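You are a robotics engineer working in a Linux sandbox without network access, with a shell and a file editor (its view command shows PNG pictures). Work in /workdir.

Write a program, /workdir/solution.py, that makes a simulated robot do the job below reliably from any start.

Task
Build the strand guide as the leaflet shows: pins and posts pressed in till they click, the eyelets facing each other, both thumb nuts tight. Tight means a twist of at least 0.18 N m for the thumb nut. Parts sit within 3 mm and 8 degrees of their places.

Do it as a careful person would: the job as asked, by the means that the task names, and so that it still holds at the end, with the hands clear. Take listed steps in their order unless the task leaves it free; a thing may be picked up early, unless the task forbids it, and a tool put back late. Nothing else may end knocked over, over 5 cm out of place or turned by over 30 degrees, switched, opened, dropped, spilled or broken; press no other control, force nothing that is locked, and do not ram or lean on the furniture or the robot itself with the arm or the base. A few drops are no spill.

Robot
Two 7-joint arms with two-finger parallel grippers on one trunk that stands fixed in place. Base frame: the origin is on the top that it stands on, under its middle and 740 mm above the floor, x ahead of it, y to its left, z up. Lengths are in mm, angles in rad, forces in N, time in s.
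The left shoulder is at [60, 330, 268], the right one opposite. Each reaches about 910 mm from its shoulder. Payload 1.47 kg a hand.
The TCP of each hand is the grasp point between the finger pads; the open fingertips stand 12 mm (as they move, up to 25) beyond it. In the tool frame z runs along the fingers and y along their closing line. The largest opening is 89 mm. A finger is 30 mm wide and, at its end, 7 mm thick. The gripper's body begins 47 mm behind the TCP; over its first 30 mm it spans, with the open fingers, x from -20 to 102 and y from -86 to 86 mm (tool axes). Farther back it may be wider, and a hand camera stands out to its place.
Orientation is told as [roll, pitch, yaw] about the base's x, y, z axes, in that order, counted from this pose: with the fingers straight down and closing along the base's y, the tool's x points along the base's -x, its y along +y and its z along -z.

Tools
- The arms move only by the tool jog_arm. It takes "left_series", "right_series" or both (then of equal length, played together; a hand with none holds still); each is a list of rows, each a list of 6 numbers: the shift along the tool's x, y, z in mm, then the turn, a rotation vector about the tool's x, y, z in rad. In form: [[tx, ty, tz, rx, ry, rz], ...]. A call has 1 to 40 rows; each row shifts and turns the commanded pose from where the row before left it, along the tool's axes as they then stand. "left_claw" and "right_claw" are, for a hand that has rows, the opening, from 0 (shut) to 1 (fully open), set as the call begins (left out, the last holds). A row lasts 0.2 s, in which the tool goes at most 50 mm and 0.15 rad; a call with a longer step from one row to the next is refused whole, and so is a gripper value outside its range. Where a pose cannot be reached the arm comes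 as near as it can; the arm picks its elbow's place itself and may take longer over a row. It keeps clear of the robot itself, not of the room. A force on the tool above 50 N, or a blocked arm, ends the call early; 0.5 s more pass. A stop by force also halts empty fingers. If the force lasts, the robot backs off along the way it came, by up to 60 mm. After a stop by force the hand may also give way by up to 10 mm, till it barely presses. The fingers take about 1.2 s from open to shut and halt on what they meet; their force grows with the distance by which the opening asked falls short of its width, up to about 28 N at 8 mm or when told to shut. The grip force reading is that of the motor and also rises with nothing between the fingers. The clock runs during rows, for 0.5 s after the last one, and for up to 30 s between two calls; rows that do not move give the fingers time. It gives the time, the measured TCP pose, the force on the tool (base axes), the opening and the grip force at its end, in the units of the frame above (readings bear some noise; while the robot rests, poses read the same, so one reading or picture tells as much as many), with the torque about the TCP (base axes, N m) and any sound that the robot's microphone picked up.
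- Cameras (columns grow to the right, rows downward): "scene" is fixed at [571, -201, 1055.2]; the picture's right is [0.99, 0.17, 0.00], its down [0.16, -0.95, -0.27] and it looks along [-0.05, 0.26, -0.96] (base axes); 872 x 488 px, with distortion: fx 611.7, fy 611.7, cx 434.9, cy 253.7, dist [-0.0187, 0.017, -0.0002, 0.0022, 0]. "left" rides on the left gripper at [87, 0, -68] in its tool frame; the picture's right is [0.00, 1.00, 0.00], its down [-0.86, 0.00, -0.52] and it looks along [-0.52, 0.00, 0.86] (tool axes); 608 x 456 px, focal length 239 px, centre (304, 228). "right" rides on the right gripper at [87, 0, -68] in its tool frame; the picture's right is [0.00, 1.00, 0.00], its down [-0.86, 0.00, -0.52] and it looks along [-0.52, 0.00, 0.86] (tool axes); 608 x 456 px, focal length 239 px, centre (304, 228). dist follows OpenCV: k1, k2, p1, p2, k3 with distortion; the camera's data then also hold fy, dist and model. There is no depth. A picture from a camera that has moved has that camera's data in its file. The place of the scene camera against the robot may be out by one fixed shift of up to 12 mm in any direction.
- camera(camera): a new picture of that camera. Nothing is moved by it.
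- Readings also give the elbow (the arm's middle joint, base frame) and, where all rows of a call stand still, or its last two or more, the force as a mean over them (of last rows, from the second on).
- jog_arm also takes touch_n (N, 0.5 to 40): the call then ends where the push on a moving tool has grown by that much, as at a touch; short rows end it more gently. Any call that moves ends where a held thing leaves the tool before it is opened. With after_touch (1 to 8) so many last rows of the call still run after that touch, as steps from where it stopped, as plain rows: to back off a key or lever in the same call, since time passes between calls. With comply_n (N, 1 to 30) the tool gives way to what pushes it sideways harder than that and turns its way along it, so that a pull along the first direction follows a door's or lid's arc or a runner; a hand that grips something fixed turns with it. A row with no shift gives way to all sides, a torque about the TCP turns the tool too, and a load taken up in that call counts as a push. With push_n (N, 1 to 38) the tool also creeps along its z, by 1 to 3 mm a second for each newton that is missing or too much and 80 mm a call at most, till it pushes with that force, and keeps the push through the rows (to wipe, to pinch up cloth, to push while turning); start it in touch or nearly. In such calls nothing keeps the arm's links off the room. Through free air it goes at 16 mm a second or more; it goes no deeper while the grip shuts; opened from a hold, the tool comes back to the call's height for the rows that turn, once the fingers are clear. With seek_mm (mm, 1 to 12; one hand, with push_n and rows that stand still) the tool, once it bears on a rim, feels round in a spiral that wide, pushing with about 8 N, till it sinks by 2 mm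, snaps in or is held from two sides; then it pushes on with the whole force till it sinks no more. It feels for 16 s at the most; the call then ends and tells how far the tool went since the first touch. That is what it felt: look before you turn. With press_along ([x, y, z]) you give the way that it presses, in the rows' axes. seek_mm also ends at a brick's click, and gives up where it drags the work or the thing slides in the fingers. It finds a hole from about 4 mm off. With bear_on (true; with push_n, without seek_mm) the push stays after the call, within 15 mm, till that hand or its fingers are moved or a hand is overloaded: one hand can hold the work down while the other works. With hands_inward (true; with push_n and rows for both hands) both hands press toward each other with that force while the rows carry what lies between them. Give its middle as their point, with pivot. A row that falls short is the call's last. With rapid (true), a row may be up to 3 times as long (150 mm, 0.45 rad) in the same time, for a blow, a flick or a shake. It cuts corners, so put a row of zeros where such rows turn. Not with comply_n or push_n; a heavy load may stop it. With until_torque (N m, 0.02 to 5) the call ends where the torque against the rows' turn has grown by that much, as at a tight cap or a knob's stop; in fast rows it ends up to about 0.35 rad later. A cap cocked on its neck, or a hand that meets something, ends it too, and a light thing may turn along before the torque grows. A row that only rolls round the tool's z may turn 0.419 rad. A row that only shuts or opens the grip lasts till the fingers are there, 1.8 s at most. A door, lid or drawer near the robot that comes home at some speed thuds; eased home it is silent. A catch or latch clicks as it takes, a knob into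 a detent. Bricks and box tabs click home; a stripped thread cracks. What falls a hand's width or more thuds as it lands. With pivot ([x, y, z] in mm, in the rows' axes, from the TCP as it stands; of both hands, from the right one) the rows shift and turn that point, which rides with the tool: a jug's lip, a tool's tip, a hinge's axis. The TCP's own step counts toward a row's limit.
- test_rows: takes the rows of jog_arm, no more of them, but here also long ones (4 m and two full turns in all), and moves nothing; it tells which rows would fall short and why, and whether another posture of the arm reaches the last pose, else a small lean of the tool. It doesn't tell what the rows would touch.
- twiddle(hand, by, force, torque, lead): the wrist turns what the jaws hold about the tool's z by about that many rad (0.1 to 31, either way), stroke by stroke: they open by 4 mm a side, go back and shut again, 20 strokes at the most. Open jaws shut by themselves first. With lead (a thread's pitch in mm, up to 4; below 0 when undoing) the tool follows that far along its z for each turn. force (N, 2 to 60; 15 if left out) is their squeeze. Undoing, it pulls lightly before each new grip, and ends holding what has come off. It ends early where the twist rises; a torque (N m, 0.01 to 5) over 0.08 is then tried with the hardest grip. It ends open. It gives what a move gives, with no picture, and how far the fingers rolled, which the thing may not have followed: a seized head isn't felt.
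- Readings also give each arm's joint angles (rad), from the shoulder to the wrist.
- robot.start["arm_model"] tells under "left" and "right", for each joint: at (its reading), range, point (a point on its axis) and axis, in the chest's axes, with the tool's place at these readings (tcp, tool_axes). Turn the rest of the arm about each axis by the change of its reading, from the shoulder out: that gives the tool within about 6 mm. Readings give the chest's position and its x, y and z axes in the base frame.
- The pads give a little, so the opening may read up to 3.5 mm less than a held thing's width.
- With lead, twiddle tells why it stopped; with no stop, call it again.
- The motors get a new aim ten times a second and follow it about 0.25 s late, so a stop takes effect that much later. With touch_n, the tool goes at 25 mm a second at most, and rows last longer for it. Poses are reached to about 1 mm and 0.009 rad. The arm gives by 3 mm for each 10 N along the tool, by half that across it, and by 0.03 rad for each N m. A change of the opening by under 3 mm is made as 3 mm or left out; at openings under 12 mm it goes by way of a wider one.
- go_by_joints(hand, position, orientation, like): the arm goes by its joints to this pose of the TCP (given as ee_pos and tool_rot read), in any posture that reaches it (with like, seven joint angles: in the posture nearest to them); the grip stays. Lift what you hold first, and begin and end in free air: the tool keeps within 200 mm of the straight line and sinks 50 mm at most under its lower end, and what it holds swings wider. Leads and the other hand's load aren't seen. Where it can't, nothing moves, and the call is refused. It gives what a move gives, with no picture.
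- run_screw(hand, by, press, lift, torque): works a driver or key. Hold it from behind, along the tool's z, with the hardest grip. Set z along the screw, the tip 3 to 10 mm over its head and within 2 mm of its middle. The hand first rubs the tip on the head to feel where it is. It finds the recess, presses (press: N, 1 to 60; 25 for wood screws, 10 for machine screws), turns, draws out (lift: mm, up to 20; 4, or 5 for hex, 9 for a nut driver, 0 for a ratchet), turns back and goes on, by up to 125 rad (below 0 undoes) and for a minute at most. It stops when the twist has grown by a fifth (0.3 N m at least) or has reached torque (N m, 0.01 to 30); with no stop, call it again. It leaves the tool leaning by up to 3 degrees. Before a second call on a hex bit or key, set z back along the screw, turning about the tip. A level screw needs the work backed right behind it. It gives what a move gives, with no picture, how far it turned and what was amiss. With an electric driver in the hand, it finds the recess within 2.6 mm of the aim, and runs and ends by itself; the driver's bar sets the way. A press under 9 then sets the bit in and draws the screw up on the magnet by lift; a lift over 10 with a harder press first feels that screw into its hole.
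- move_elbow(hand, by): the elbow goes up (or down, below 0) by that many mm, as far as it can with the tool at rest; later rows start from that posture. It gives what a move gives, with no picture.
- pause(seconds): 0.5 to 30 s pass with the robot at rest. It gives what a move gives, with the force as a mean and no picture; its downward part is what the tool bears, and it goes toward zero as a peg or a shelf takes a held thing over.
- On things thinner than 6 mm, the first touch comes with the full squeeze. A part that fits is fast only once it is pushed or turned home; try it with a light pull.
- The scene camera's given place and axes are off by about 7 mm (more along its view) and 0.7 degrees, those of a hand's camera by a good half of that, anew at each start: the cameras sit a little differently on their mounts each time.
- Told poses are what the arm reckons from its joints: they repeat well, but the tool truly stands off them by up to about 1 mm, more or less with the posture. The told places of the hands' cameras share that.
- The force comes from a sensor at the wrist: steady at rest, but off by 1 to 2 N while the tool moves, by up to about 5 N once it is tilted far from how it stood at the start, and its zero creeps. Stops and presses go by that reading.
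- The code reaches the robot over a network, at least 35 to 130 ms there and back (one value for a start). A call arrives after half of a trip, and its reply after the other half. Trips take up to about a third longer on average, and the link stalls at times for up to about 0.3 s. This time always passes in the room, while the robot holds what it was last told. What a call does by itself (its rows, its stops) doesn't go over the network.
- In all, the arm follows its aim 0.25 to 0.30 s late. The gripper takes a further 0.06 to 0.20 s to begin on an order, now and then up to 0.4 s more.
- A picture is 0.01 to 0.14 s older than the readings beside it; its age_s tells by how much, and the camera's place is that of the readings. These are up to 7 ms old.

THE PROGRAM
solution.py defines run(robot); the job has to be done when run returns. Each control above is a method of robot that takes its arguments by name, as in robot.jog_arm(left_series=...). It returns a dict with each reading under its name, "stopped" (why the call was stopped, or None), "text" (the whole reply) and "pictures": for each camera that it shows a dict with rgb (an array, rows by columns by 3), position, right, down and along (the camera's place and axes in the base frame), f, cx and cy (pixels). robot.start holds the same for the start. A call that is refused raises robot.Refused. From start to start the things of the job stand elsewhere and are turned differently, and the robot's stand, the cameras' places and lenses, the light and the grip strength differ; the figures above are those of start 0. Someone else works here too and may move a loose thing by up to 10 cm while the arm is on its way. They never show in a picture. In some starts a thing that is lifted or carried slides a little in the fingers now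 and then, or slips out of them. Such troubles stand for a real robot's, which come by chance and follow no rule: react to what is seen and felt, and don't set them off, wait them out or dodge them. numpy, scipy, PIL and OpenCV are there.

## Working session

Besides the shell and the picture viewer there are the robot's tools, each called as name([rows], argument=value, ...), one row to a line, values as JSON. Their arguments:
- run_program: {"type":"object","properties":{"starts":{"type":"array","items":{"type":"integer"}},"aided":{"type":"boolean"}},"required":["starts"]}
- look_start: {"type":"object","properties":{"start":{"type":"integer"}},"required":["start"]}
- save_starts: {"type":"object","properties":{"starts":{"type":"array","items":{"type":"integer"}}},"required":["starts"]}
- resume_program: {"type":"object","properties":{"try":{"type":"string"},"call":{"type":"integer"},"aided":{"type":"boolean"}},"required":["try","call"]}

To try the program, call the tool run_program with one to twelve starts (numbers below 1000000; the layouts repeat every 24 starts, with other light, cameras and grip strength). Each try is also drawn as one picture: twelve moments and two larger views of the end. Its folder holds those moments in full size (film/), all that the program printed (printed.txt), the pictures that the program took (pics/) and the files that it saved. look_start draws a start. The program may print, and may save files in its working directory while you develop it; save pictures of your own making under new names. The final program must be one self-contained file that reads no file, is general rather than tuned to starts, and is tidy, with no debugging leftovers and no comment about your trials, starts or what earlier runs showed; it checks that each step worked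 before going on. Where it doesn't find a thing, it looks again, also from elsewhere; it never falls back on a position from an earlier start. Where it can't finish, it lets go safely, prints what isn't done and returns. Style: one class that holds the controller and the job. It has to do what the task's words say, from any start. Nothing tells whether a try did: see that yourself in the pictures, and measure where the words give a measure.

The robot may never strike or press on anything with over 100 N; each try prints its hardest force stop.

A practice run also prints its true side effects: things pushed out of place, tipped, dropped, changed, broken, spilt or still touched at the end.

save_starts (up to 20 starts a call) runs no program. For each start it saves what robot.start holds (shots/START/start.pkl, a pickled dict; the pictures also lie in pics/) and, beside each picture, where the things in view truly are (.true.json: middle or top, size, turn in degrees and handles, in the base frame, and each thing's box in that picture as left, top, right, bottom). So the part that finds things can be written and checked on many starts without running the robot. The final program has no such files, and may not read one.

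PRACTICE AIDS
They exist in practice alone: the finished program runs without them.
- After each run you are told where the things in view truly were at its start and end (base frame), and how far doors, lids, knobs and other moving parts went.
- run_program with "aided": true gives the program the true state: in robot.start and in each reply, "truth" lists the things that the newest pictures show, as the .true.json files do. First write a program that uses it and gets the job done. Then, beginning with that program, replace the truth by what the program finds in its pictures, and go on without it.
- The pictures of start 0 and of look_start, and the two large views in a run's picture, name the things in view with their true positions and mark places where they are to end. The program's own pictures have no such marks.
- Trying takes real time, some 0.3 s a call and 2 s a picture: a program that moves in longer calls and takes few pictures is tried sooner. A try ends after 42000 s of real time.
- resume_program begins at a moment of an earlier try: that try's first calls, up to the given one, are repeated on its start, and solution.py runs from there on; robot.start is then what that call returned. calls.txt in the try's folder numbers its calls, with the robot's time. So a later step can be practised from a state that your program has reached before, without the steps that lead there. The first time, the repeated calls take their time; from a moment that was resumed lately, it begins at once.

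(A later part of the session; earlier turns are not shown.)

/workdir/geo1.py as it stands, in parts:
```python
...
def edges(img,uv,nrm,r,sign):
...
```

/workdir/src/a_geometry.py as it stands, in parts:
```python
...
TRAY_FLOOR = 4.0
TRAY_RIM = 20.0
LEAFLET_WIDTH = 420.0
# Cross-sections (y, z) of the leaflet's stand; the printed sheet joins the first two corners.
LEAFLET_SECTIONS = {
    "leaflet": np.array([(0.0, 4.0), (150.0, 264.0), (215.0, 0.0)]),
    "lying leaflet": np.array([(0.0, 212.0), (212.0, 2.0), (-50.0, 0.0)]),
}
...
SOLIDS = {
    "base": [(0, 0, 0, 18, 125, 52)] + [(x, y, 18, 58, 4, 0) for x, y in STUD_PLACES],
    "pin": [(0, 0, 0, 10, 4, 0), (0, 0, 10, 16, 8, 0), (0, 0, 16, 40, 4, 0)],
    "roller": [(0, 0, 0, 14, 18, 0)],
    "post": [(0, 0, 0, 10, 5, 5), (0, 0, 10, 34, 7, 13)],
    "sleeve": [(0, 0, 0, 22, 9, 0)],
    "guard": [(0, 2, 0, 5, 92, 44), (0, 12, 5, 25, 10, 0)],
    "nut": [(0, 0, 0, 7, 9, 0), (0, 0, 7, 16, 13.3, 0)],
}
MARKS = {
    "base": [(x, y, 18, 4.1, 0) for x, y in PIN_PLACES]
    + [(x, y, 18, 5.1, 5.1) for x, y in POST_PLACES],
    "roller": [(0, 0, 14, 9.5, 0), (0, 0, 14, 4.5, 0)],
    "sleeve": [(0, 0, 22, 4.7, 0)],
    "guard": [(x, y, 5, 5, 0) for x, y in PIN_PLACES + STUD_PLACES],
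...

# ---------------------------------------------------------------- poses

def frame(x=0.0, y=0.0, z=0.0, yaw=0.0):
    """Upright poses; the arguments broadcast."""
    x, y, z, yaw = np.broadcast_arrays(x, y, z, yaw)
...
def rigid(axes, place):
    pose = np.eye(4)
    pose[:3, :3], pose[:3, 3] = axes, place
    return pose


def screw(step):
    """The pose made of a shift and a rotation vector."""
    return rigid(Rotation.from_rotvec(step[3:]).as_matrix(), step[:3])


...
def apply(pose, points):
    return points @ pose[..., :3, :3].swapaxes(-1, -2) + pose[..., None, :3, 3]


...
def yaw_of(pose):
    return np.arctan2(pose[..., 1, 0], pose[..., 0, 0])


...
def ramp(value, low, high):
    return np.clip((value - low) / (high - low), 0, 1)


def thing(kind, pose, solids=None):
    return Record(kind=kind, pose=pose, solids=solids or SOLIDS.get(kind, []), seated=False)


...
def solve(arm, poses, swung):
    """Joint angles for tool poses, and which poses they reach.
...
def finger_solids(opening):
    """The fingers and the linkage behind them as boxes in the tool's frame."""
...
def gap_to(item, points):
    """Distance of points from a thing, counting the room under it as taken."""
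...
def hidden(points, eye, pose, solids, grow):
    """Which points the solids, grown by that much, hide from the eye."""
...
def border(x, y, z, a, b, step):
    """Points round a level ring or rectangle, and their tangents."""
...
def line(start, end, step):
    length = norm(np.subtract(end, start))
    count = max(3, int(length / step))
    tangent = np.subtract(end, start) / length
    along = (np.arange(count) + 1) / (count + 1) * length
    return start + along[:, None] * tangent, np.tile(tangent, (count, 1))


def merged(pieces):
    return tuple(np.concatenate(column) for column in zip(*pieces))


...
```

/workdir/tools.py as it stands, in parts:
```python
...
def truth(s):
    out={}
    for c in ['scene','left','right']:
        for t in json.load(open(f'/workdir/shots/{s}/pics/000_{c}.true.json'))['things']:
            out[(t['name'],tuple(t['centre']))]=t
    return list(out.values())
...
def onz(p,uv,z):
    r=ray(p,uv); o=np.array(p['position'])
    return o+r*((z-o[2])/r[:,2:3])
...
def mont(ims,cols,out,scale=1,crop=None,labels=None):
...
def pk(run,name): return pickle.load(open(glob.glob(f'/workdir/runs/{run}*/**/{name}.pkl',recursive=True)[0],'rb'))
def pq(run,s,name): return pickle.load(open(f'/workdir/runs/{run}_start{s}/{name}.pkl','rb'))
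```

```bash
cd /workdir; cat > src/b_vision.py <<'E'
# ---------------------------------------------------------------- pictures

def make_view(picture, tool, opening, mount):
    """A hand camera's picture, made ready for colour and edge searches."""
    left, _, right = np.linalg.svd(np.array([picture[k] for k in ("right", "down", "along")]).T)
    view = Record(told=rigid(left @ right, picture["position"]), f=picture["f"], tool=tool,
                  centre=np.array([picture["cx"], picture["cy"]]), opening=opening)
    view.pose = view.told @ mount
    rgb = np.asarray(picture["rgb"], np.float32)
    tone = np.sqrt(cv2.GaussianBlur(rgb, (0, 0), 0.6) + 8)
    dx, dy = (cv2.Scharr(tone, -1, *order) / 32 for order in ((1, 0), (0, 1)))
    view.edges = np.dstack([(dx * dx).sum(2), (dx * dy).sum(2), (dy * dy).sum(2)])
    view.soft_edges = cv2.GaussianBlur(view.edges, (0, 0), 0.9)
    view.grain = 0.1 + 2 * np.sqrt(np.median(view.edges[..., 0]))
    red, green, blue = np.log(cv2.blur(rgb, (3, 3)) + 8).transpose(2, 0, 1)
    view.colour = np.stack([red - green - 0.12, blue - green + 0.28, green - 5])
    table = (abs(view.colour[:2]) < 0.12).all(0)
    if table.mean() > 0.03:
        view.colour -= np.median(view.colour[:, table], axis=1)[:, None, None]
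    view.blocked = np.zeros(rgb.shape[:2], np.uint8)
    for x, y, bottom, top, a, b in finger_solids(opening):
        corners = [(x + i * (a + 3), y + j * (b + 3), z)
                   for i in (-1, 1) for j in (-1, 1) for z in (max(bottom, -60), top + 3)]
        block(view, apply(tool, np.array(corners)))
    view.blocked[int(0.88 * len(rgb)):] = 1
    return view


def project(view, points, pose=None):
    pose = view.pose if pose is None else pose
    local = (points - pose[:3, 3]) @ pose[:3, :3]
    return local[..., :2] / np.maximum(local[..., 2:], 1) * view.f + view.centre


def block(view, points):
    """Leaves what these points cover out of colour searches."""
    corners = np.clip(project(view, points), -9000, 9000).astype(np.int32)
    cv2.fillConvexPoly(view.blocked, cv2.convexHull(corners), 1)


def sample(image, pixels, mode=cv2.INTER_LINEAR):
    """Values at rows of pixels; not a number outside the picture."""
    rows = [cv2.remap(image, pixels[i:i + 30000].astype(np.float32), None, mode,
                      borderValue=(np.nan,) * 4) for i in range(0, len(pixels), 30000)]
    return np.concatenate(rows)


def chart(view, kind):
    """How much each pixel looks like that kind of thing, the table's colour being the norm."""
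    warm, cool, light = view.colour
    blue = ramp(cool, 0.45, 0.6)
    grey = ramp(cool, 0.06, 0.17) * ramp(warm, -0.33, -0.25) * ramp(warm, 0.1, 0) * (1 - blue)
    looks = {
        "roller": lambda: ramp(warm, 0.15, 0.35),
        "post": lambda: blue,
        "tray": lambda: ramp(warm, -0.2, -0.3) * (1 - blue),
        "guard": lambda: ramp(cool, -0.08, -0.18) * ramp(warm, -0.15, -0.05),
        "sleeve": lambda: -light / 0.6,
        "nut": lambda: np.maximum(ramp(cool, -0.2, -0.5) * ramp(warm, -0.15, -0.05), light / 0.4),
        "pin": lambda: grey,
    }.get(kind, lambda: grey * ramp(light, -0.9, -0.5))()
    return np.where(view.blocked, np.nan, looks).astype(np.float32)


def sheet_points(kind, across, up):
    """Points on the leaflet's printed sheet."""
    foot, top = LEAFLET_SECTIONS[kind][:2]
    return np.c_[across, foot + np.outer(up / norm(top - foot), top - foot)]


def footprint(kind, margin):
    """Points that have a thing's colour, and points beside it that have not."""
    if kind in LEAFLET_SECTIONS:
        rims = [border(0, 150, 0, LEAFLET_WIDTH / 2 + m, 150 + m, 50)[0] for m in (-margin, margin)]
        return [sheet_points(kind, rim[:, 0], rim[:, 1]) for rim in rims]
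    x, y, _, top, a, b = FACES[kind]
    if b:
        return [border(x, y, top, a + m, b + m, (a + b) / 8)[0] for m in (-margin, margin)]
    return [border(x, y, top, r, 0, r / 2)[0] for r in (0.72 * a, a + margin)]


def contrast(views, kind, poses, margin):
    """For each pose: how much more of the thing's colour lies within its border than round it."""
    charts = [chart(view, kind) for view in views]
    means = []
    for points in footprint(kind, margin):
        world = apply(poses, points).astype(np.float32)
        values = np.stack([sample(c, project(v, world)) for v, c in zip(views, charts)])
        seen = np.isfinite(values)
        means.append(np.nansum(values, (0, 2)) / np.maximum(seen.sum((0, 2)), 1))
        means[-1][seen.any(0).mean(1) < 0.6] = np.nan
    return np.nan_to_num(means[0] - means[1], nan=-1)


def spread(pose, reach, step, turns=(0.0,)):
    """Poses on a level grid round one pose."""
    line_ = np.arange(-int(reach / step), int(reach / step) + 1) * step
    x, y, turn = (a.ravel() for a in np.meshgrid(line_, line_, turns))
    poses = frame(yaw=turn) @ rigid(pose[:3, :3], 0)
    poses[:, :3, 3] = pose[:3, 3] + np.c_[x, y, 0 * x]
    return poses


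def peaks(poses, scores, least, apart, count):
    """The best poses that lie apart from each other."""
    scores, found = scores.copy(), []
    while len(found) < count and scores.max() > least:
        found.append(poses[scores.argmax()])
        scores[norm(poses[:, :2, 3] - found[-1][:2, 3], axis=1) < apart] = -1
    return found


def outline(view, item, others):
    """The thing's edges that the camera sees: points and tangents in the thing's own frame."""
    eye = view.pose[:3, 3]
    own_eye = apply(inv(item.pose), eye[None])[0]
    step = max(2.0, 3 * norm(own_eye) / view.f)
    pieces = [border(*mark, step) for mark in MARKS.get(item.kind, [])]
    if item.kind in LEAFLET_SECTIONS:
        corners = sheet_points(item.kind, LEAFLET_WIDTH / 2 * np.array([-1, 1, 1, -1]),
                               np.array([0, 0, 300, 300]))
        pieces += [line(p, q, 12) for p, q in zip(corners, np.roll(corners, 1, 0))]
    for x, y, bottom, top, a, b in item.solids:
        pace = max(step, (a + b) / 16)
        pieces += [border(x, y, z, a, b, pace) for z in (bottom, top)]
        if b:
            sides = [(x + i * a, y + j * b) for i in (-1, 1) for j in (-1, 1)]
        else:
            toward = own_eye[:2] - (x, y)
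            angle = np.arccos(min(1, a / max(norm(toward), 1e-6)))
            sides = [(x + a * np.cos(t), y + a * np.sin(t))
                     for t in np.arctan2(toward[1], toward[0]) + np.array([-angle, angle])]
        pieces += [line((*side, bottom), (*side, top), pace) for side in sides]
    points, tangents = merged(pieces)
    world = apply(item.pose, points)
    pixels = project(view, world)
    runs = norm(project(view, apply(item.pose, points + tangents)) - pixels, axis=1)
    size = np.array(view.blocked.shape[::-1]) * (1, 0.88)
    shown = (pixels > 4).all(1) & (pixels < size - 4).all(1) & (runs > 0.25 * runs.max())
    shown &= ~hidden(world, eye, item.pose, item.solids, -0.2)
    shown &= ~hidden(world, eye, view.tool, finger_solids(view.opening), 1.0)
    for other in others:
        if other.kind in LEAFLET_SECTIONS:
            share = np.linspace(0.02, 0.8, 14)[:, None, None]
            shown &= gap_to(other, world + share * (eye - world)).min(0) > 0
        elif other.kind not in ("tray", "guard"):
            shown &= ~hidden(world, eye, other.pose, other.solids, -0.2 if other.kind == "base" else 1)
    return points[shown], tangents[shown]


def crossing(view, poses, points, tangents):
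    """Where edge points fall in the picture, and the directions across the edges there."""
    pixels = project(view, apply(poses, points))
    along = project(view, apply(poses, points + 0.5 * tangents)) - pixels
    along /= norm(along, axis=-1, keepdims=True) + 1e-9
    return pixels, along[..., ::-1] * (1, -1)


def strength(tensor, across):
    x, y = across[..., 0], across[..., 1]
    power = tensor[..., 0] * x * x + 2 * tensor[..., 1] * x * y + tensor[..., 2] * y * y
    return np.sqrt(np.maximum(np.nan_to_num(power), 0))


def match(view, item, poses, others=(), soft=True):
    """For each pose: how well the picture's edges follow the thing's outline (0 to 1)."""
    points, tangents = outline(view, item, others)
    if len(points) < 12:
        return np.zeros(len(poses))
    pixels, across = crossing(view, poses, points, tangents)
    tensor = sample(view.soft_edges if soft else view.edges, pixels)
    over, along = strength(tensor, across), strength(tensor, across[..., ::-1] * (1, -1))
    return ((over - along) / (over + along + view.grain)).mean(1)


def edge_offsets(view, pixels, across, reach):
    """How far off each point the nearest strong edge lies, and how far to trust it."""
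    steps = np.arange(-reach - 1, reach + 1.1, 0.5)
    places = pixels[:, None] + across[:, None] * steps[:, None]
    profile = strength(sample(view.edges, places, cv2.INTER_CUBIC), across[:, None])
    inner = profile[:, 2:-2]
    crest = (inner >= profile[:, 1:-3]) & (inner >= profile[:, 3:-1])
    rating = crest * inner * np.exp(-0.7 * (steps[2:-2] / reach) ** 2)
    rows, best = np.arange(len(pixels)), rating.argmax(1) + 2
    before, peak, after = (profile[rows, best + i] for i in (-2, 0, 2))
    fine = np.clip((after - before) / (2 * np.maximum(2 * peak - before - after, 1e-6)), -0.5, 0.5)
    return steps[best] + fine, ramp(rating.max(1), 0.6 * view.grain, 2.5 * view.grain)


def fit(views, item, others=(), freedom=None, reaches=(3, 2, 1.5, 1.5), mount=None):
    """Moves the thing's pose till its outline lies on the pictures' edges.

    `freedom` gives the likely error of each shift and turn in the thing's frame. With
    `mount`, the camera's seat on the hand is fitted as well, and is returned.
    """
    freedom = np.array(LEVEL if freedom is None else freedom, float)
    moves = np.diag(np.r_[freedom, MOUNT_ERRORS * (mount is not None)])
    moves = moves[moves.any(1)]
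    start, amounts = item.pose, np.zeros(len(moves))
    for reach in reaches:
        slopes, misses, trust = [], [], []
        for view in views:
            points, tangents = outline(view, item, others)
            if len(points) < 6:
                continue
            pixels, across = crossing(view, item.pose, points, tangents)
            offsets, weights = edge_offsets(view, pixels, across, reach)
            nudged = [project(view, apply(item.pose @ screw(0.01 * m[:6]), points),
                              view.pose @ screw(0.01 * m[6:])) for m in moves]
            slopes.append(100 * ((np.array(nudged) - pixels) * across).sum(2).T)
            misses.append(offsets)
            trust.append(weights)
        if not slopes:
            break
        slopes, misses, trust = (np.concatenate(a) for a in (slopes, misses, trust))
        step = np.zeros(len(moves))
        for scale in (reach, reach / 2, reach / 3, reach / 3):
            weights = trust / (1 + ((misses - slopes @ step) / scale) ** 2)
            step = np.linalg.solve((slopes.T * weights) @ slopes + np.eye(len(moves)),
                                   (slopes.T * weights) @ misses - amounts)
        amounts += step
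        item.pose = start @ screw((amounts @ moves)[:6])
        if mount is not None:
            for view in views:
                view.pose = view.told @ mount @ screw((amounts @ moves)[6:])
    return None if mount is None else mount @ screw((amounts @ moves)[6:])


def locate(views, item, others=(), reach=6.0, swivel=0.0):
    """Pins the thing down near where it is taken to be; returns how well its outline fits."""
    size = max(np.hypot(*solid[4:]) for solid in item.solids)
    pace = max(0.8, 1.3 * norm(views[0].pose[:3, 3] - item.pose[:3, 3]) / views[0].f)
    count = int(swivel * size / pace / 1.5)
    poses = spread(item.pose, reach, pace, np.linspace(-swivel, swivel, 2 * count + 1)
                   if count else (0.0,))
    item.pose = poses[sum(match(view, item, poses, others) for view in views).argmax()]
    fit(views, item, others, LEVEL * (1, 1, 0, 0, 0, item.kind not in ROUND))
    return max(match(view, item, item.pose[None], others, soft=False)[0] for view in views)


def find_large(views, kind, height, middle, reach, count=1, others=()):
    """The likeliest things of a large, cornered kind, each with its outline's fit."""
    span = np.pi if kind in ("base", "guard", "tray") else 2 * np.pi
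    poses = spread(frame(*middle[:2], height), reach, 20 if kind in LEAFLET_SECTIONS else 12,
                   np.arange(0, span, np.pi / 15))
    scores = contrast(views, kind, poses, 25 if kind in LEAFLET_SECTIONS else 14)
    found = []
    for pose in peaks(poses, scores, 0.2, 120, count):
        for reach_, step, turn, margin in ((24, 6, 0.05, 12), (6, 2, 0.015, 6)):
            near = spread(pose, reach_, step, turn * np.arange(-3, 4))
            ratings = contrast(views, kind, near, margin)
            pose = near[ratings.argmax()]
        options = [thing(kind, pose)]
        if kind in ("base", "guard"):
            options.append(thing(kind, pose @ frame(y=2 * FACES[kind][1], yaw=np.pi)))
        for item in options:
            fit(views, item, others, reaches=(5, 3, 2, 1.5))
            fits = [match(view, item, item.pose[None], others)[0] for view in views]
            item.fit, item.colour = np.mean(sorted(fits)[-2:]), ratings.max()
        found.append(max(options, key=lambda item: item.fit))
    return found


def find_small(view, kind, height, middle, reach, others):
    """Upright parts of a small kind round a place, each with its outline's fit."""
    poses = spread(frame(*middle[:2], height), reach, 3, (0, np.pi / 3, 2 * np.pi / 3)
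                   if kind == "post" else (0,))
    scores = contrast([view], kind, poses, 9)
    found = []
    for pose in peaks(poses, scores, 0.15, 22, 12):
        item = thing(kind, pose)
        item.fit = locate([view], item, others, 9, 1.6 * (kind == "post"))
        item.colour = contrast([view], kind, item.pose[None], 9)[0]
        found.append(item)
    return found


E
python3 - <<'E'
s=open('src/a_geometry.py').read()
s=s.replace('''

# ---------------------------------------------------------------- poses
''','''# The solid by whose top a thing's colour is sought.
FACES = {kind: SOLIDS[kind][index] for kind, index in dict(
    base=0, pin=1, roller=0, post=1, sleeve=0, guard=0, nut=1).items()}
FACES["tray"] = (0, 0, 0, TRAY_RIM, *TRAY_HALF)
ROUND = ("pin", "roller", "sleeve", "nut")
LEVEL = np.array([10, 10, 0, 0, 0, 0.3])
MOUNT_ERRORS = np.array([1.5, 1.5, 1.5, 0.003, 0.003, 0.003])


# ---------------------------------------------------------------- poses
''').replace('TRAY_RIM = 20.0\n','TRAY_RIM = 20.0\nTRAY_HALF = (130.0, 128.0)\n')
s=s.replace('''    "nut": [(0, 0, 0, 7, 9, 0), (0, 0, 7, 16, 13.3, 0)],
''','''    "nut": [(0, 0, 0, 7, 9, 0), (0, 0, 7, 16, 13.3, 0)],
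    "tray": [(side * (TRAY_HALF[0] - 1.5), 0, 0, TRAY_RIM, 1.5, TRAY_HALF[1]) for side in (-1, 1)]
    + [(0, side * (TRAY_HALF[1] - 1.5), 0, TRAY_RIM, TRAY_HALF[0], 1.5) for side in (-1, 1)],
''')
open('src/a_geometry.py','w').write(s)
E
python3 - <<'E'
from tools import *
for n,c in (('R2',[(207,79),(431,118),(387,312),(190,282)]),('L2',[(167,152),(372,27),(463,228),(275,324)])):
    P=onz(pk('019',n)[0],c,20);print(P.round(),np.linalg.norm(P-np.roll(P,1,0),axis=1))
E
```

```text
[[ 101. -153.   20.]
 [ 293.   14.   20.]
 [ 450. -165.   20.]
 [ 258. -332.   20.]] [238.85432824 254.32091657 238.75444153 254.34928266]
[[914. 297.  20.]
 [745. 101.  20.]
 [560. 260.  20.]
 [730. 455.  20.]] [242.45650943 258.9388052  243.87336432 258.66022504]
```

```bash
cd /workdir; sed -i 's/TRAY_HALF = (130.0, 128.0)/TRAY_HALF = (128.0, 120.0)/' src/a_geometry.py; cat > vt.py <<'E'
from tools import *
import time,sys
exec(open('/workdir/src/a_geometry.py').read()+open('/workdir/src/b_vision.py').read())
np.set_printoptions(suppress=True,precision=2,linewidth=200)
def V(run,s,n,mount=np.eye(4)):
    p,tool,w=pq(run,s,n)[:3];v=make_view(p,tool,w,mount);v.rgb=p['rgb'];return v
def draw(v,items,scale=1,others=None):
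    im=cv2.resize(v.rgb,None,fx=scale,fy=scale,interpolation=cv2.INTER_CUBIC)
    for it in items:
        P,_=outline(v,it,[o for o in (others or []) if o is not it])
        for u in project(v,apply(it.pose,P)): cv2.circle(im,tuple(((u+.5)*scale-.5).round().astype(int).tolist()),1 if scale>1 else 0,(255,0,255),-1)
    return im
def show(it): return '%s(%.0f %.0f %.0f° fit %.2f col %.2f)'%(it.kind,*it.pose[:2,3],np.degrees(yaw_of(it.pose)),getattr(it,'fit',0),getattr(it,'colour',0))
E
cat > /tmp/t.py <<'E'
from vt import *
ims=[];L={}
for s in [0,2,3,4,6,8,15,19,33,62,35,44]:
    t=time.time();vs=[V('020',s,n) for n in ('L0','R1')]
    ls=[l for k in LEAFLET_SECTIONS for l in find_large(vs,k,0,(350,100),300)]
    leaf=max(ls,key=lambda l:l.fit+l.colour);t1=time.time()-t
    c=LEAFLET_SECTIONS[leaf.kind]
    for v in vs: block(v,apply(leaf.pose,np.array([(x,*p) for x in(-210,210) for p in c])))
    b=find_large(vs,'base',0,(450,0),350,3,[leaf]);tr=find_large(vs,'tray',0,(500,0),520,3,[leaf])
    tb=[t for t in truth(s) if 'base' in t['name']][0]
    print(s,round(t1,1),round(time.time()-t,1),[show(l) for l in ls],'\n   ',tb['centre'][:2],tb['yaw'],[show(l) for l in b],'\n   ',[show(l) for l in tr])
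    ims+=[draw(v,[leaf]+b[:1]+tr[:2]) for v in vs];L[s]=(leaf.kind,leaf.pose,b[0].pose,[t.pose for t in tr[:2]])
mont(ims,6,'tmp/a.png',crop=(100,0,500,360),scale=.85);pickle.dump(L,open('tmp/large.pkl','wb'))
E
python3 - < /tmp/t.py
```

```text
0 0.4 1.6 ['leaflet(291 154 52° fit 0.67 col 0.74)', 'lying leaflet(127 292 -128° fit 0.30 col 0.39)'] 
    [444.0, 113.0] 36.0 ['base(442 114 36° fit 0.35 col 0.77)', 'base(515 168 -143° fit 0.15 col 0.37)', 'base(118 -348 -31° fit 0.04 col 0.27)'] 
    ['tray(263 -167 132° fit 0.38 col 0.58)', 'tray(733 270 49° fit 0.49 col 0.69)', 'tray(586 -340 45° fit 0.16 col 0.24)']
2 0.3 1.5 ['leaflet(315 183 54° fit 0.67 col 0.75)', 'lying leaflet(142 310 -126° fit 0.33 col 0.42)'] 
    [455.0, 130.0] 57.0 ['base(455 128 57° fit 0.35 col 0.88)', 'base(488 178 57° fit 0.17 col 0.51)', 'base(120 -357 143° fit 0.06 col 0.26)'] 
    ['tray(264 -154 39° fit 0.41 col 0.90)', 'tray(724 261 40° fit 0.50 col 0.82)', 'tray(594 -331 46° fit 0.21 col 0.43)']
3 0.3 1.5 ['leaflet(360 242 46° fit 0.67 col 0.80)', 'lying leaflet(206 392 -135° fit 0.34 col 0.40)'] 
    [451.0, 139.0] 30.0 ['base(452 139 29° fit 0.35 col 0.95)', 'base(510 171 29° fit 0.16 col 0.48)', 'base(117 -361 -42° fit 0.07 col 0.28)'] 
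    ['tray(304 -156 43° fit 0.43 col 0.88)', 'tray(731 264 145° fit 0.43 col 0.50)', 'tray(586 -330 45° fit 0.21 col 0.52)']
4 0.3 1.4 ['leaflet(272 155 46° fit 0.63 col 0.74)', 'lying leaflet(390 251 114° fit 0.17 col 0.31)'] 
    [348.0, 120.0] 53.0 ['base(348 118 55° fit 0.30 col 0.77)', 'base(121 -361 140° fit 0.09 col 0.26)', 'base(305 60 55° fit 0.11 col 0.42)'] 
    ['tray(216 -164 41° fit 0.41 col 0.89)', 'tray(667 253 37° fit 0.50 col 0.86)', 'tray(536 -316 45° fit 0.18 col 0.42)']
6 0.3 1.5 ['leaflet(273 157 45° fit 0.59 col 0.63)', 'lying leaflet(398 241 112° fit 0.17 col 0.28)'] 
    [343.0, 117.0] 51.0 ['base(346 123 51° fit 0.21 col 0.66)', 'base(379 235 107° fit 0.02 col 0.22)', 'base(288 46 -126° fit 0.06 col 0.32)'] 
    ['tray(217 -162 46° fit 0.38 col 0.59)', 'tray(660 239 144° fit 0.41 col 0.46)', 'tray(619 -234 44° fit 0.15 col 0.39)']
8 0.3 1.5 ['leaflet(307 -64 85° fit 0.68 col 0.74)', 'lying leaflet(97 -33 -96° fit 0.27 col 0.42)'] 
    [433.0, -115.0] 72.0 ['base(435 -110 72° fit 0.37 col 0.87)', 'base(340 -166 -12° fit 0.04 col 0.39)', 'base(462 -24 -108° fit 0.14 col 0.38)'] 
    ['tray(509 204 103° fit 0.43 col 0.87)', 'tray(453 -408 89° fit 0.16 col 0.34)', 'tray(848 -6 90° fit 0.18 col 0.34)']
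15 0.3 1.4 ['leaflet(294 -17 82° fit 0.64 col 0.76)', 'lying leaflet(86 16 -98° fit 0.36 col 0.42)'] 
    [429.0, 94.0] 97.0 ['base(428 93 96° fit 0.34 col 0.97)', 'base(94 303 132° fit 0.08 col 0.25)', 'base(439 -4 96° fit 0.09 col 0.42)'] 
    ['tray(530 -215 85° fit 0.47 col 0.95)', 'tray(539 392 98° fit 0.50 col 0.94)', 'tray(540 -130 83° fit 0.09 col 0.38)']
19 0.4 1.5 ['leaflet(309 2 99° fit 0.62 col 0.65)', 'lying leaflet(120 -17 -86° fit 0.22 col 0.29)'] 
    [433.0, 105.0] 87.0 ['base(439 102 -93° fit 0.26 col 0.71)', 'base(431 12 -96° fit 0.09 col 0.35)', 'base(73 -338 -29° fit 0.03 col 0.34)'] 
    ['tray(521 -203 80° fit 0.40 col 0.86)', 'tray(514 397 97° fit 0.43 col 0.57)', 'tray(403 -178 74° fit 0.10 col 0.31)']
33 0.3 1.6 ['leaflet(426 218 17° fit 0.21 col 0.22)', 'lying leaflet(369 313 -133° fit 0.18 col 0.27)'] 
    [416.0, 125.0] 48.0 ['base(212 299 -91° fit 0.05 col 0.51)', 'base(93 -366 122° fit 0.09 col 0.32)', 'base(353 83 -39° fit 0.07 col 0.30)'] 
    ['tray(277 -155 48° fit 0.34 col 0.57)', 'tray(727 280 48° fit 0.40 col 0.67)', 'tray(582 -329 40° fit 0.13 col 0.30)']
62 0.3 1.4 ['leaflet(470 205 50° fit 0.14 col 0.28)', 'lying leaflet(390 275 50° fit 0.41 col 0.42)'] 
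    [422.0, 122.0] 45.0 ['base(427 130 45° fit 0.29 col 0.61)', 'base(90 304 149° fit 0.06 col 0.29)', 'base(120 -362 139° fit 0.08 col 0.26)'] 
    ['tray(295 -164 33° fit 0.36 col 0.81)', 'tray(740 279 40° fit 0.38 col 0.58)', 'tray(586 -334 45° fit 0.21 col 0.51)']
35 0.3 1.5 ['leaflet(406 299 43° fit 0.61 col 0.59)', 'lying leaflet(404 304 134° fit 0.12 col 0.25)'] 
    [443.0, 132.0] 52.0 ['base(445 133 52° fit 0.26 col 0.70)', 'base(114 347 29° fit 0.04 col 0.29)', 'base(500 204 -127° fit 0.09 col 0.38)'] 
    ['tray(274 -149 43° fit 0.38 col 0.74)', 'tray(726 273 44° fit 0.44 col 0.53)', 'tray(589 -327 45° fit 0.23 col 0.52)']
44 0.3 1.5 ['leaflet(369 259 49° fit 0.56 col 0.73)', 'lying leaflet(213 398 -132° fit 0.29 col 0.36)'] 
    [444.0, 119.0] 54.0 ['base(445 115 55° fit 0.29 col 0.81)', 'base(481 172 54° fit 0.12 col 0.45)', 'base(118 -359 145° fit 0.05 col 0.25)'] 
    ['tray(268 -149 37° fit 0.35 col 0.76)', 'tray(740 264 38° fit 0.44 col 0.58)', 'tray(590 -335 45° fit 0.21 col 0.52)']
```

```bash
cd /workdir; python3 - <<'E'
from vt import *
ims=[]
for s in (62,33):
  for n,c in (('L0',(170,130,410,310)),('R1',(130,10,370,190))):
    im=pq('020',s,n)[0]['rgb'][c[1]:c[3],c[0]:c[2]];ims.append(np.clip(im*(1.4 if s==62 and n=='L0' else 1),0,255).astype(np.uint8))
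mont(ims,2,'tmp/a.png',scale=3.5)
E
```

```text
(no output)
```

View /workdir/tmp/a.png

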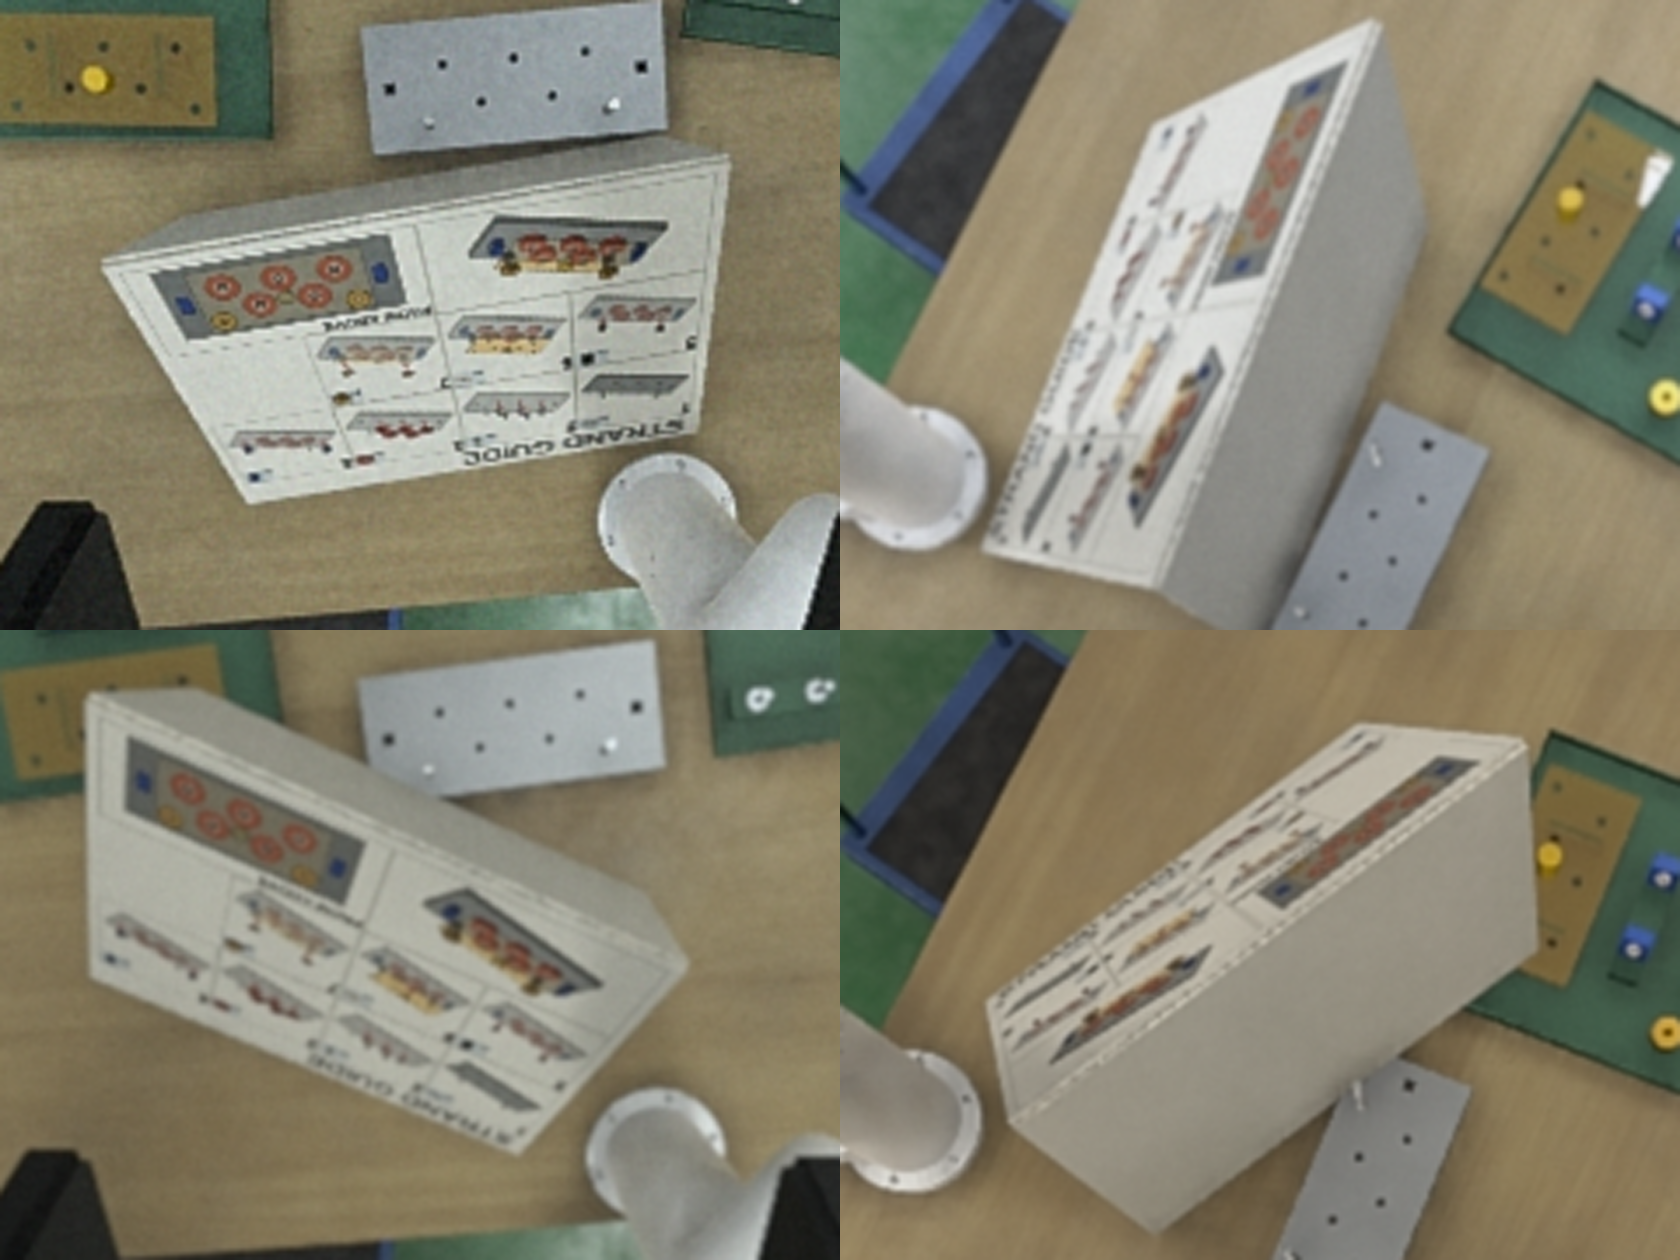

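```bash
cd /workdir; python3 - <<'E'
from vt import *
def tri(obs):
    A=np.zeros((3,3));b=np.zeros(3)
    for p,uv in obs:
        r=ray(p,[uv])[0];r/=np.linalg.norm(r);M=np.eye(3)-np.outer(r,r);A+=M;b+=M@np.array(p['position'])
    return np.linalg.solve(A,b)
for s,oy,C in ((62,0,dict(ridge_far=((103,263),(1378,20)),ridge_near=((729,157),(1160,590)),top_far=((248,503),(1150,128)),top_near=((698,432),(982,551)),foot_far=((185,215),(1428,218)))),(33,630,dict(ridge_far=((86,695),(1526,741)),ridge_near=((688,966),(1009,1124)),top_far=((90,976),(1360,724)),top_near=((518,1155),(986,1002)),foot_far=((195,689),(1538,948)),foot_near=((640,890),(1157,1234))))):
    for k,(a,b) in C.items():
        print(s,k,tri([(pq('020',s,'L0')[0],(170+a[0]/3.5-.5,130+(a[1]-oy)/3.5-.5)),(pq('020',s,'R1')[0],(130+(b[0]-840)/3.5-.5,10+(b[1]-oy)/3.5-.5))]).round())
E
```

```text
62 ridge_far [545. 409. 205.]
62 ridge_near [280.  97. 201.]
62 top_far [368. 561.  20.]
62 top_near [103. 248.  21.]
62 foot_far [567. 387.  34.]
33 ridge_far [620. 315. 206.]
33 ridge_near [210. 199. 186.]
33 top_far [564. 544.   1.]
33 top_near [148. 431. -25.]
33 foot_far [638. 282.  13.]
33 foot_near [231. 164. -12.]
```

```bash
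cd /workdir; python3 - <<'E'
s=open('src/a_geometry.py').read()
s=s.replace('''np.array([(0.0, 4.0), (150.0, 264.0), (215.0, 0.0)])''','''np.array([(0.0, 4.0), (150.0, 264.0), (200.0, 0.0)])''').replace('''np.array([(0.0, 212.0), (212.0, 2.0), (-50.0, 0.0)])''','''np.array([(0.0, 198.0), (230.0, 4.0), (-35.0, 0.0)])''')
open('src/a_geometry.py','w').write(s)
s=open('src/b_vision.py').read()
a=s.index('def sheet_points');b=s.index('    x, y, _, top, a, b = FACES[kind]')
s=s[:a]+'''def footprint(kind, margin):
    """Points that have a thing's colour, and points beside it that have not."""
    if kind in LEAFLET_SECTIONS:
        bend, top, foot = LEAFLET_SECTIONS[kind]
        ahead = (top - bend) / norm(top - bend)
        back, length = ((foot - bend) / norm(foot - bend), 200) if bend[1] > 50 else (-ahead, 0)
        rims = [border(0, 150 - length / 2, 0, LEAFLET_WIDTH / 2 + m, 150 + length / 2 + m, 50)[0]
                for m in (-margin, margin)]
        return [np.c_[x, bend + np.outer(np.maximum(y, 0), ahead) - np.outer(np.minimum(y, 0), back)]
                for x, y, _ in (rim.T for rim in rims)]
'''+s[b:]
a=s.index('        corners = sheet_points');b=s.index('    for x, y, bottom, top, a, b in item.solids:\n        pace')
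s=s[:a]+'''        bend, top, foot = LEAFLET_SECTIONS[item.kind]
        for p, q in ((bend, top), (foot, bend)):
            if (own_eye[1:] - p) @ (p[1] - q[1], q[0] - p[0]) > 0:
                half = LEAFLET_WIDTH / 2
                face = np.array([(-half, *p), (half, *p), (half, *q), (-half, *q)])
                pieces += [line(m, n, 12) for m, n in zip(face, np.roll(face, 1, 0))]
'''+s[b:]
s=s.replace('''    points, tangents = merged(pieces)
    world =''','''    if not pieces:
        return np.zeros((0, 3)), np.zeros((0, 3))
    points, tangents = merged(pieces)
    world =''')
s=s.replace('''        if kind in ("base", "guard"):
            options.append(thing(kind, pose @ frame(y=2 * FACES[kind][1], yaw=np.pi)))
        for item in options:
            fit(views, item, others, reaches=(5, 3, 2, 1.5))
''','''        if kind in FACES:
            turn = np.pi / 2 if kind == "tray" else np.pi
            options.append(thing(kind, pose @ frame(y=2 * FACES[kind][1], yaw=turn)))
        for item in options:
            fit(views, item, others, LEVEL + (0, 0, 1, 0.006, 0.003, 0) * np.array(kind not in FACES),
                reaches=(5, 3, 2, 1.5))
''')
open('src/b_vision.py','w').write(s)
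E
python3 - < /tmp/t.py | grep -A2 -E "^(33|62|0|8) "
```

```text
0 0.4 1.7 ['leaflet(291 154 52° fit 0.67 col 0.74)', 'lying leaflet(103 288 -128° fit 0.28 col 0.34)'] 
    [444.0, 113.0] 36.0 ['base(442 114 36° fit 0.35 col 0.77)', 'base(515 168 -143° fit 0.15 col 0.37)', 'base(118 -348 -31° fit 0.04 col 0.27)'] 
    ['tray(263 -167 132° fit 0.38 col 0.58)', 'tray(733 270 49° fit 0.49 col 0.69)', 'tray(586 -340 45° fit 0.16 col 0.24)']
--
8 0.3 1.4 ['leaflet(308 -64 84° fit 0.68 col 0.74)', 'lying leaflet(275 -46 84° fit 0.23 col 0.28)'] 
    [433.0, -115.0] 72.0 ['base(435 -110 72° fit 0.37 col 0.87)', 'base(340 -166 -12° fit 0.04 col 0.39)', 'base(462 -24 -108° fit 0.14 col 0.38)'] 
    ['tray(517 197 -167° fit 0.45 col 0.87)', 'tray(452 -399 178° fit 0.16 col 0.34)', 'tray(856 2 180° fit 0.19 col 0.34)']
--
33 0.3 1.5 ['leaflet(426 219 17° fit 0.21 col 0.22)', 'lying leaflet(426 257 16° fit 0.50 col 0.44)'] 
    [416.0, 125.0] 48.0 ['base(414 126 48° fit 0.30 col 0.74)', 'base(124 346 -158° fit 0.06 col 0.29)', 'base(477 196 -134° fit 0.12 col 0.44)'] 
    ['tray(276 -143 139° fit 0.35 col 0.57)', 'tray(728 280 48° fit 0.39 col 0.71)', 'tray(582 -329 40° fit 0.13 col 0.30)']
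62 0.3 1.4 ['leaflet(470 205 50° fit 0.14 col 0.28)', 'lying leaflet(407 260 49° fit 0.57 col 0.49)'] 
    [422.0, 122.0] 45.0 ['base(427 130 45° fit 0.29 col 0.69)', 'base(91 308 154° fit 0.06 col 0.30)', 'base(316 120 136° fit 0.12 col 0.48)'] 
    ['tray(311 -162 123° fit 0.38 col 0.81)', 'tray(742 290 130° fit 0.39 col 0.58)', 'tray(586 -334 45° fit 0.21 col 0.51)']
```

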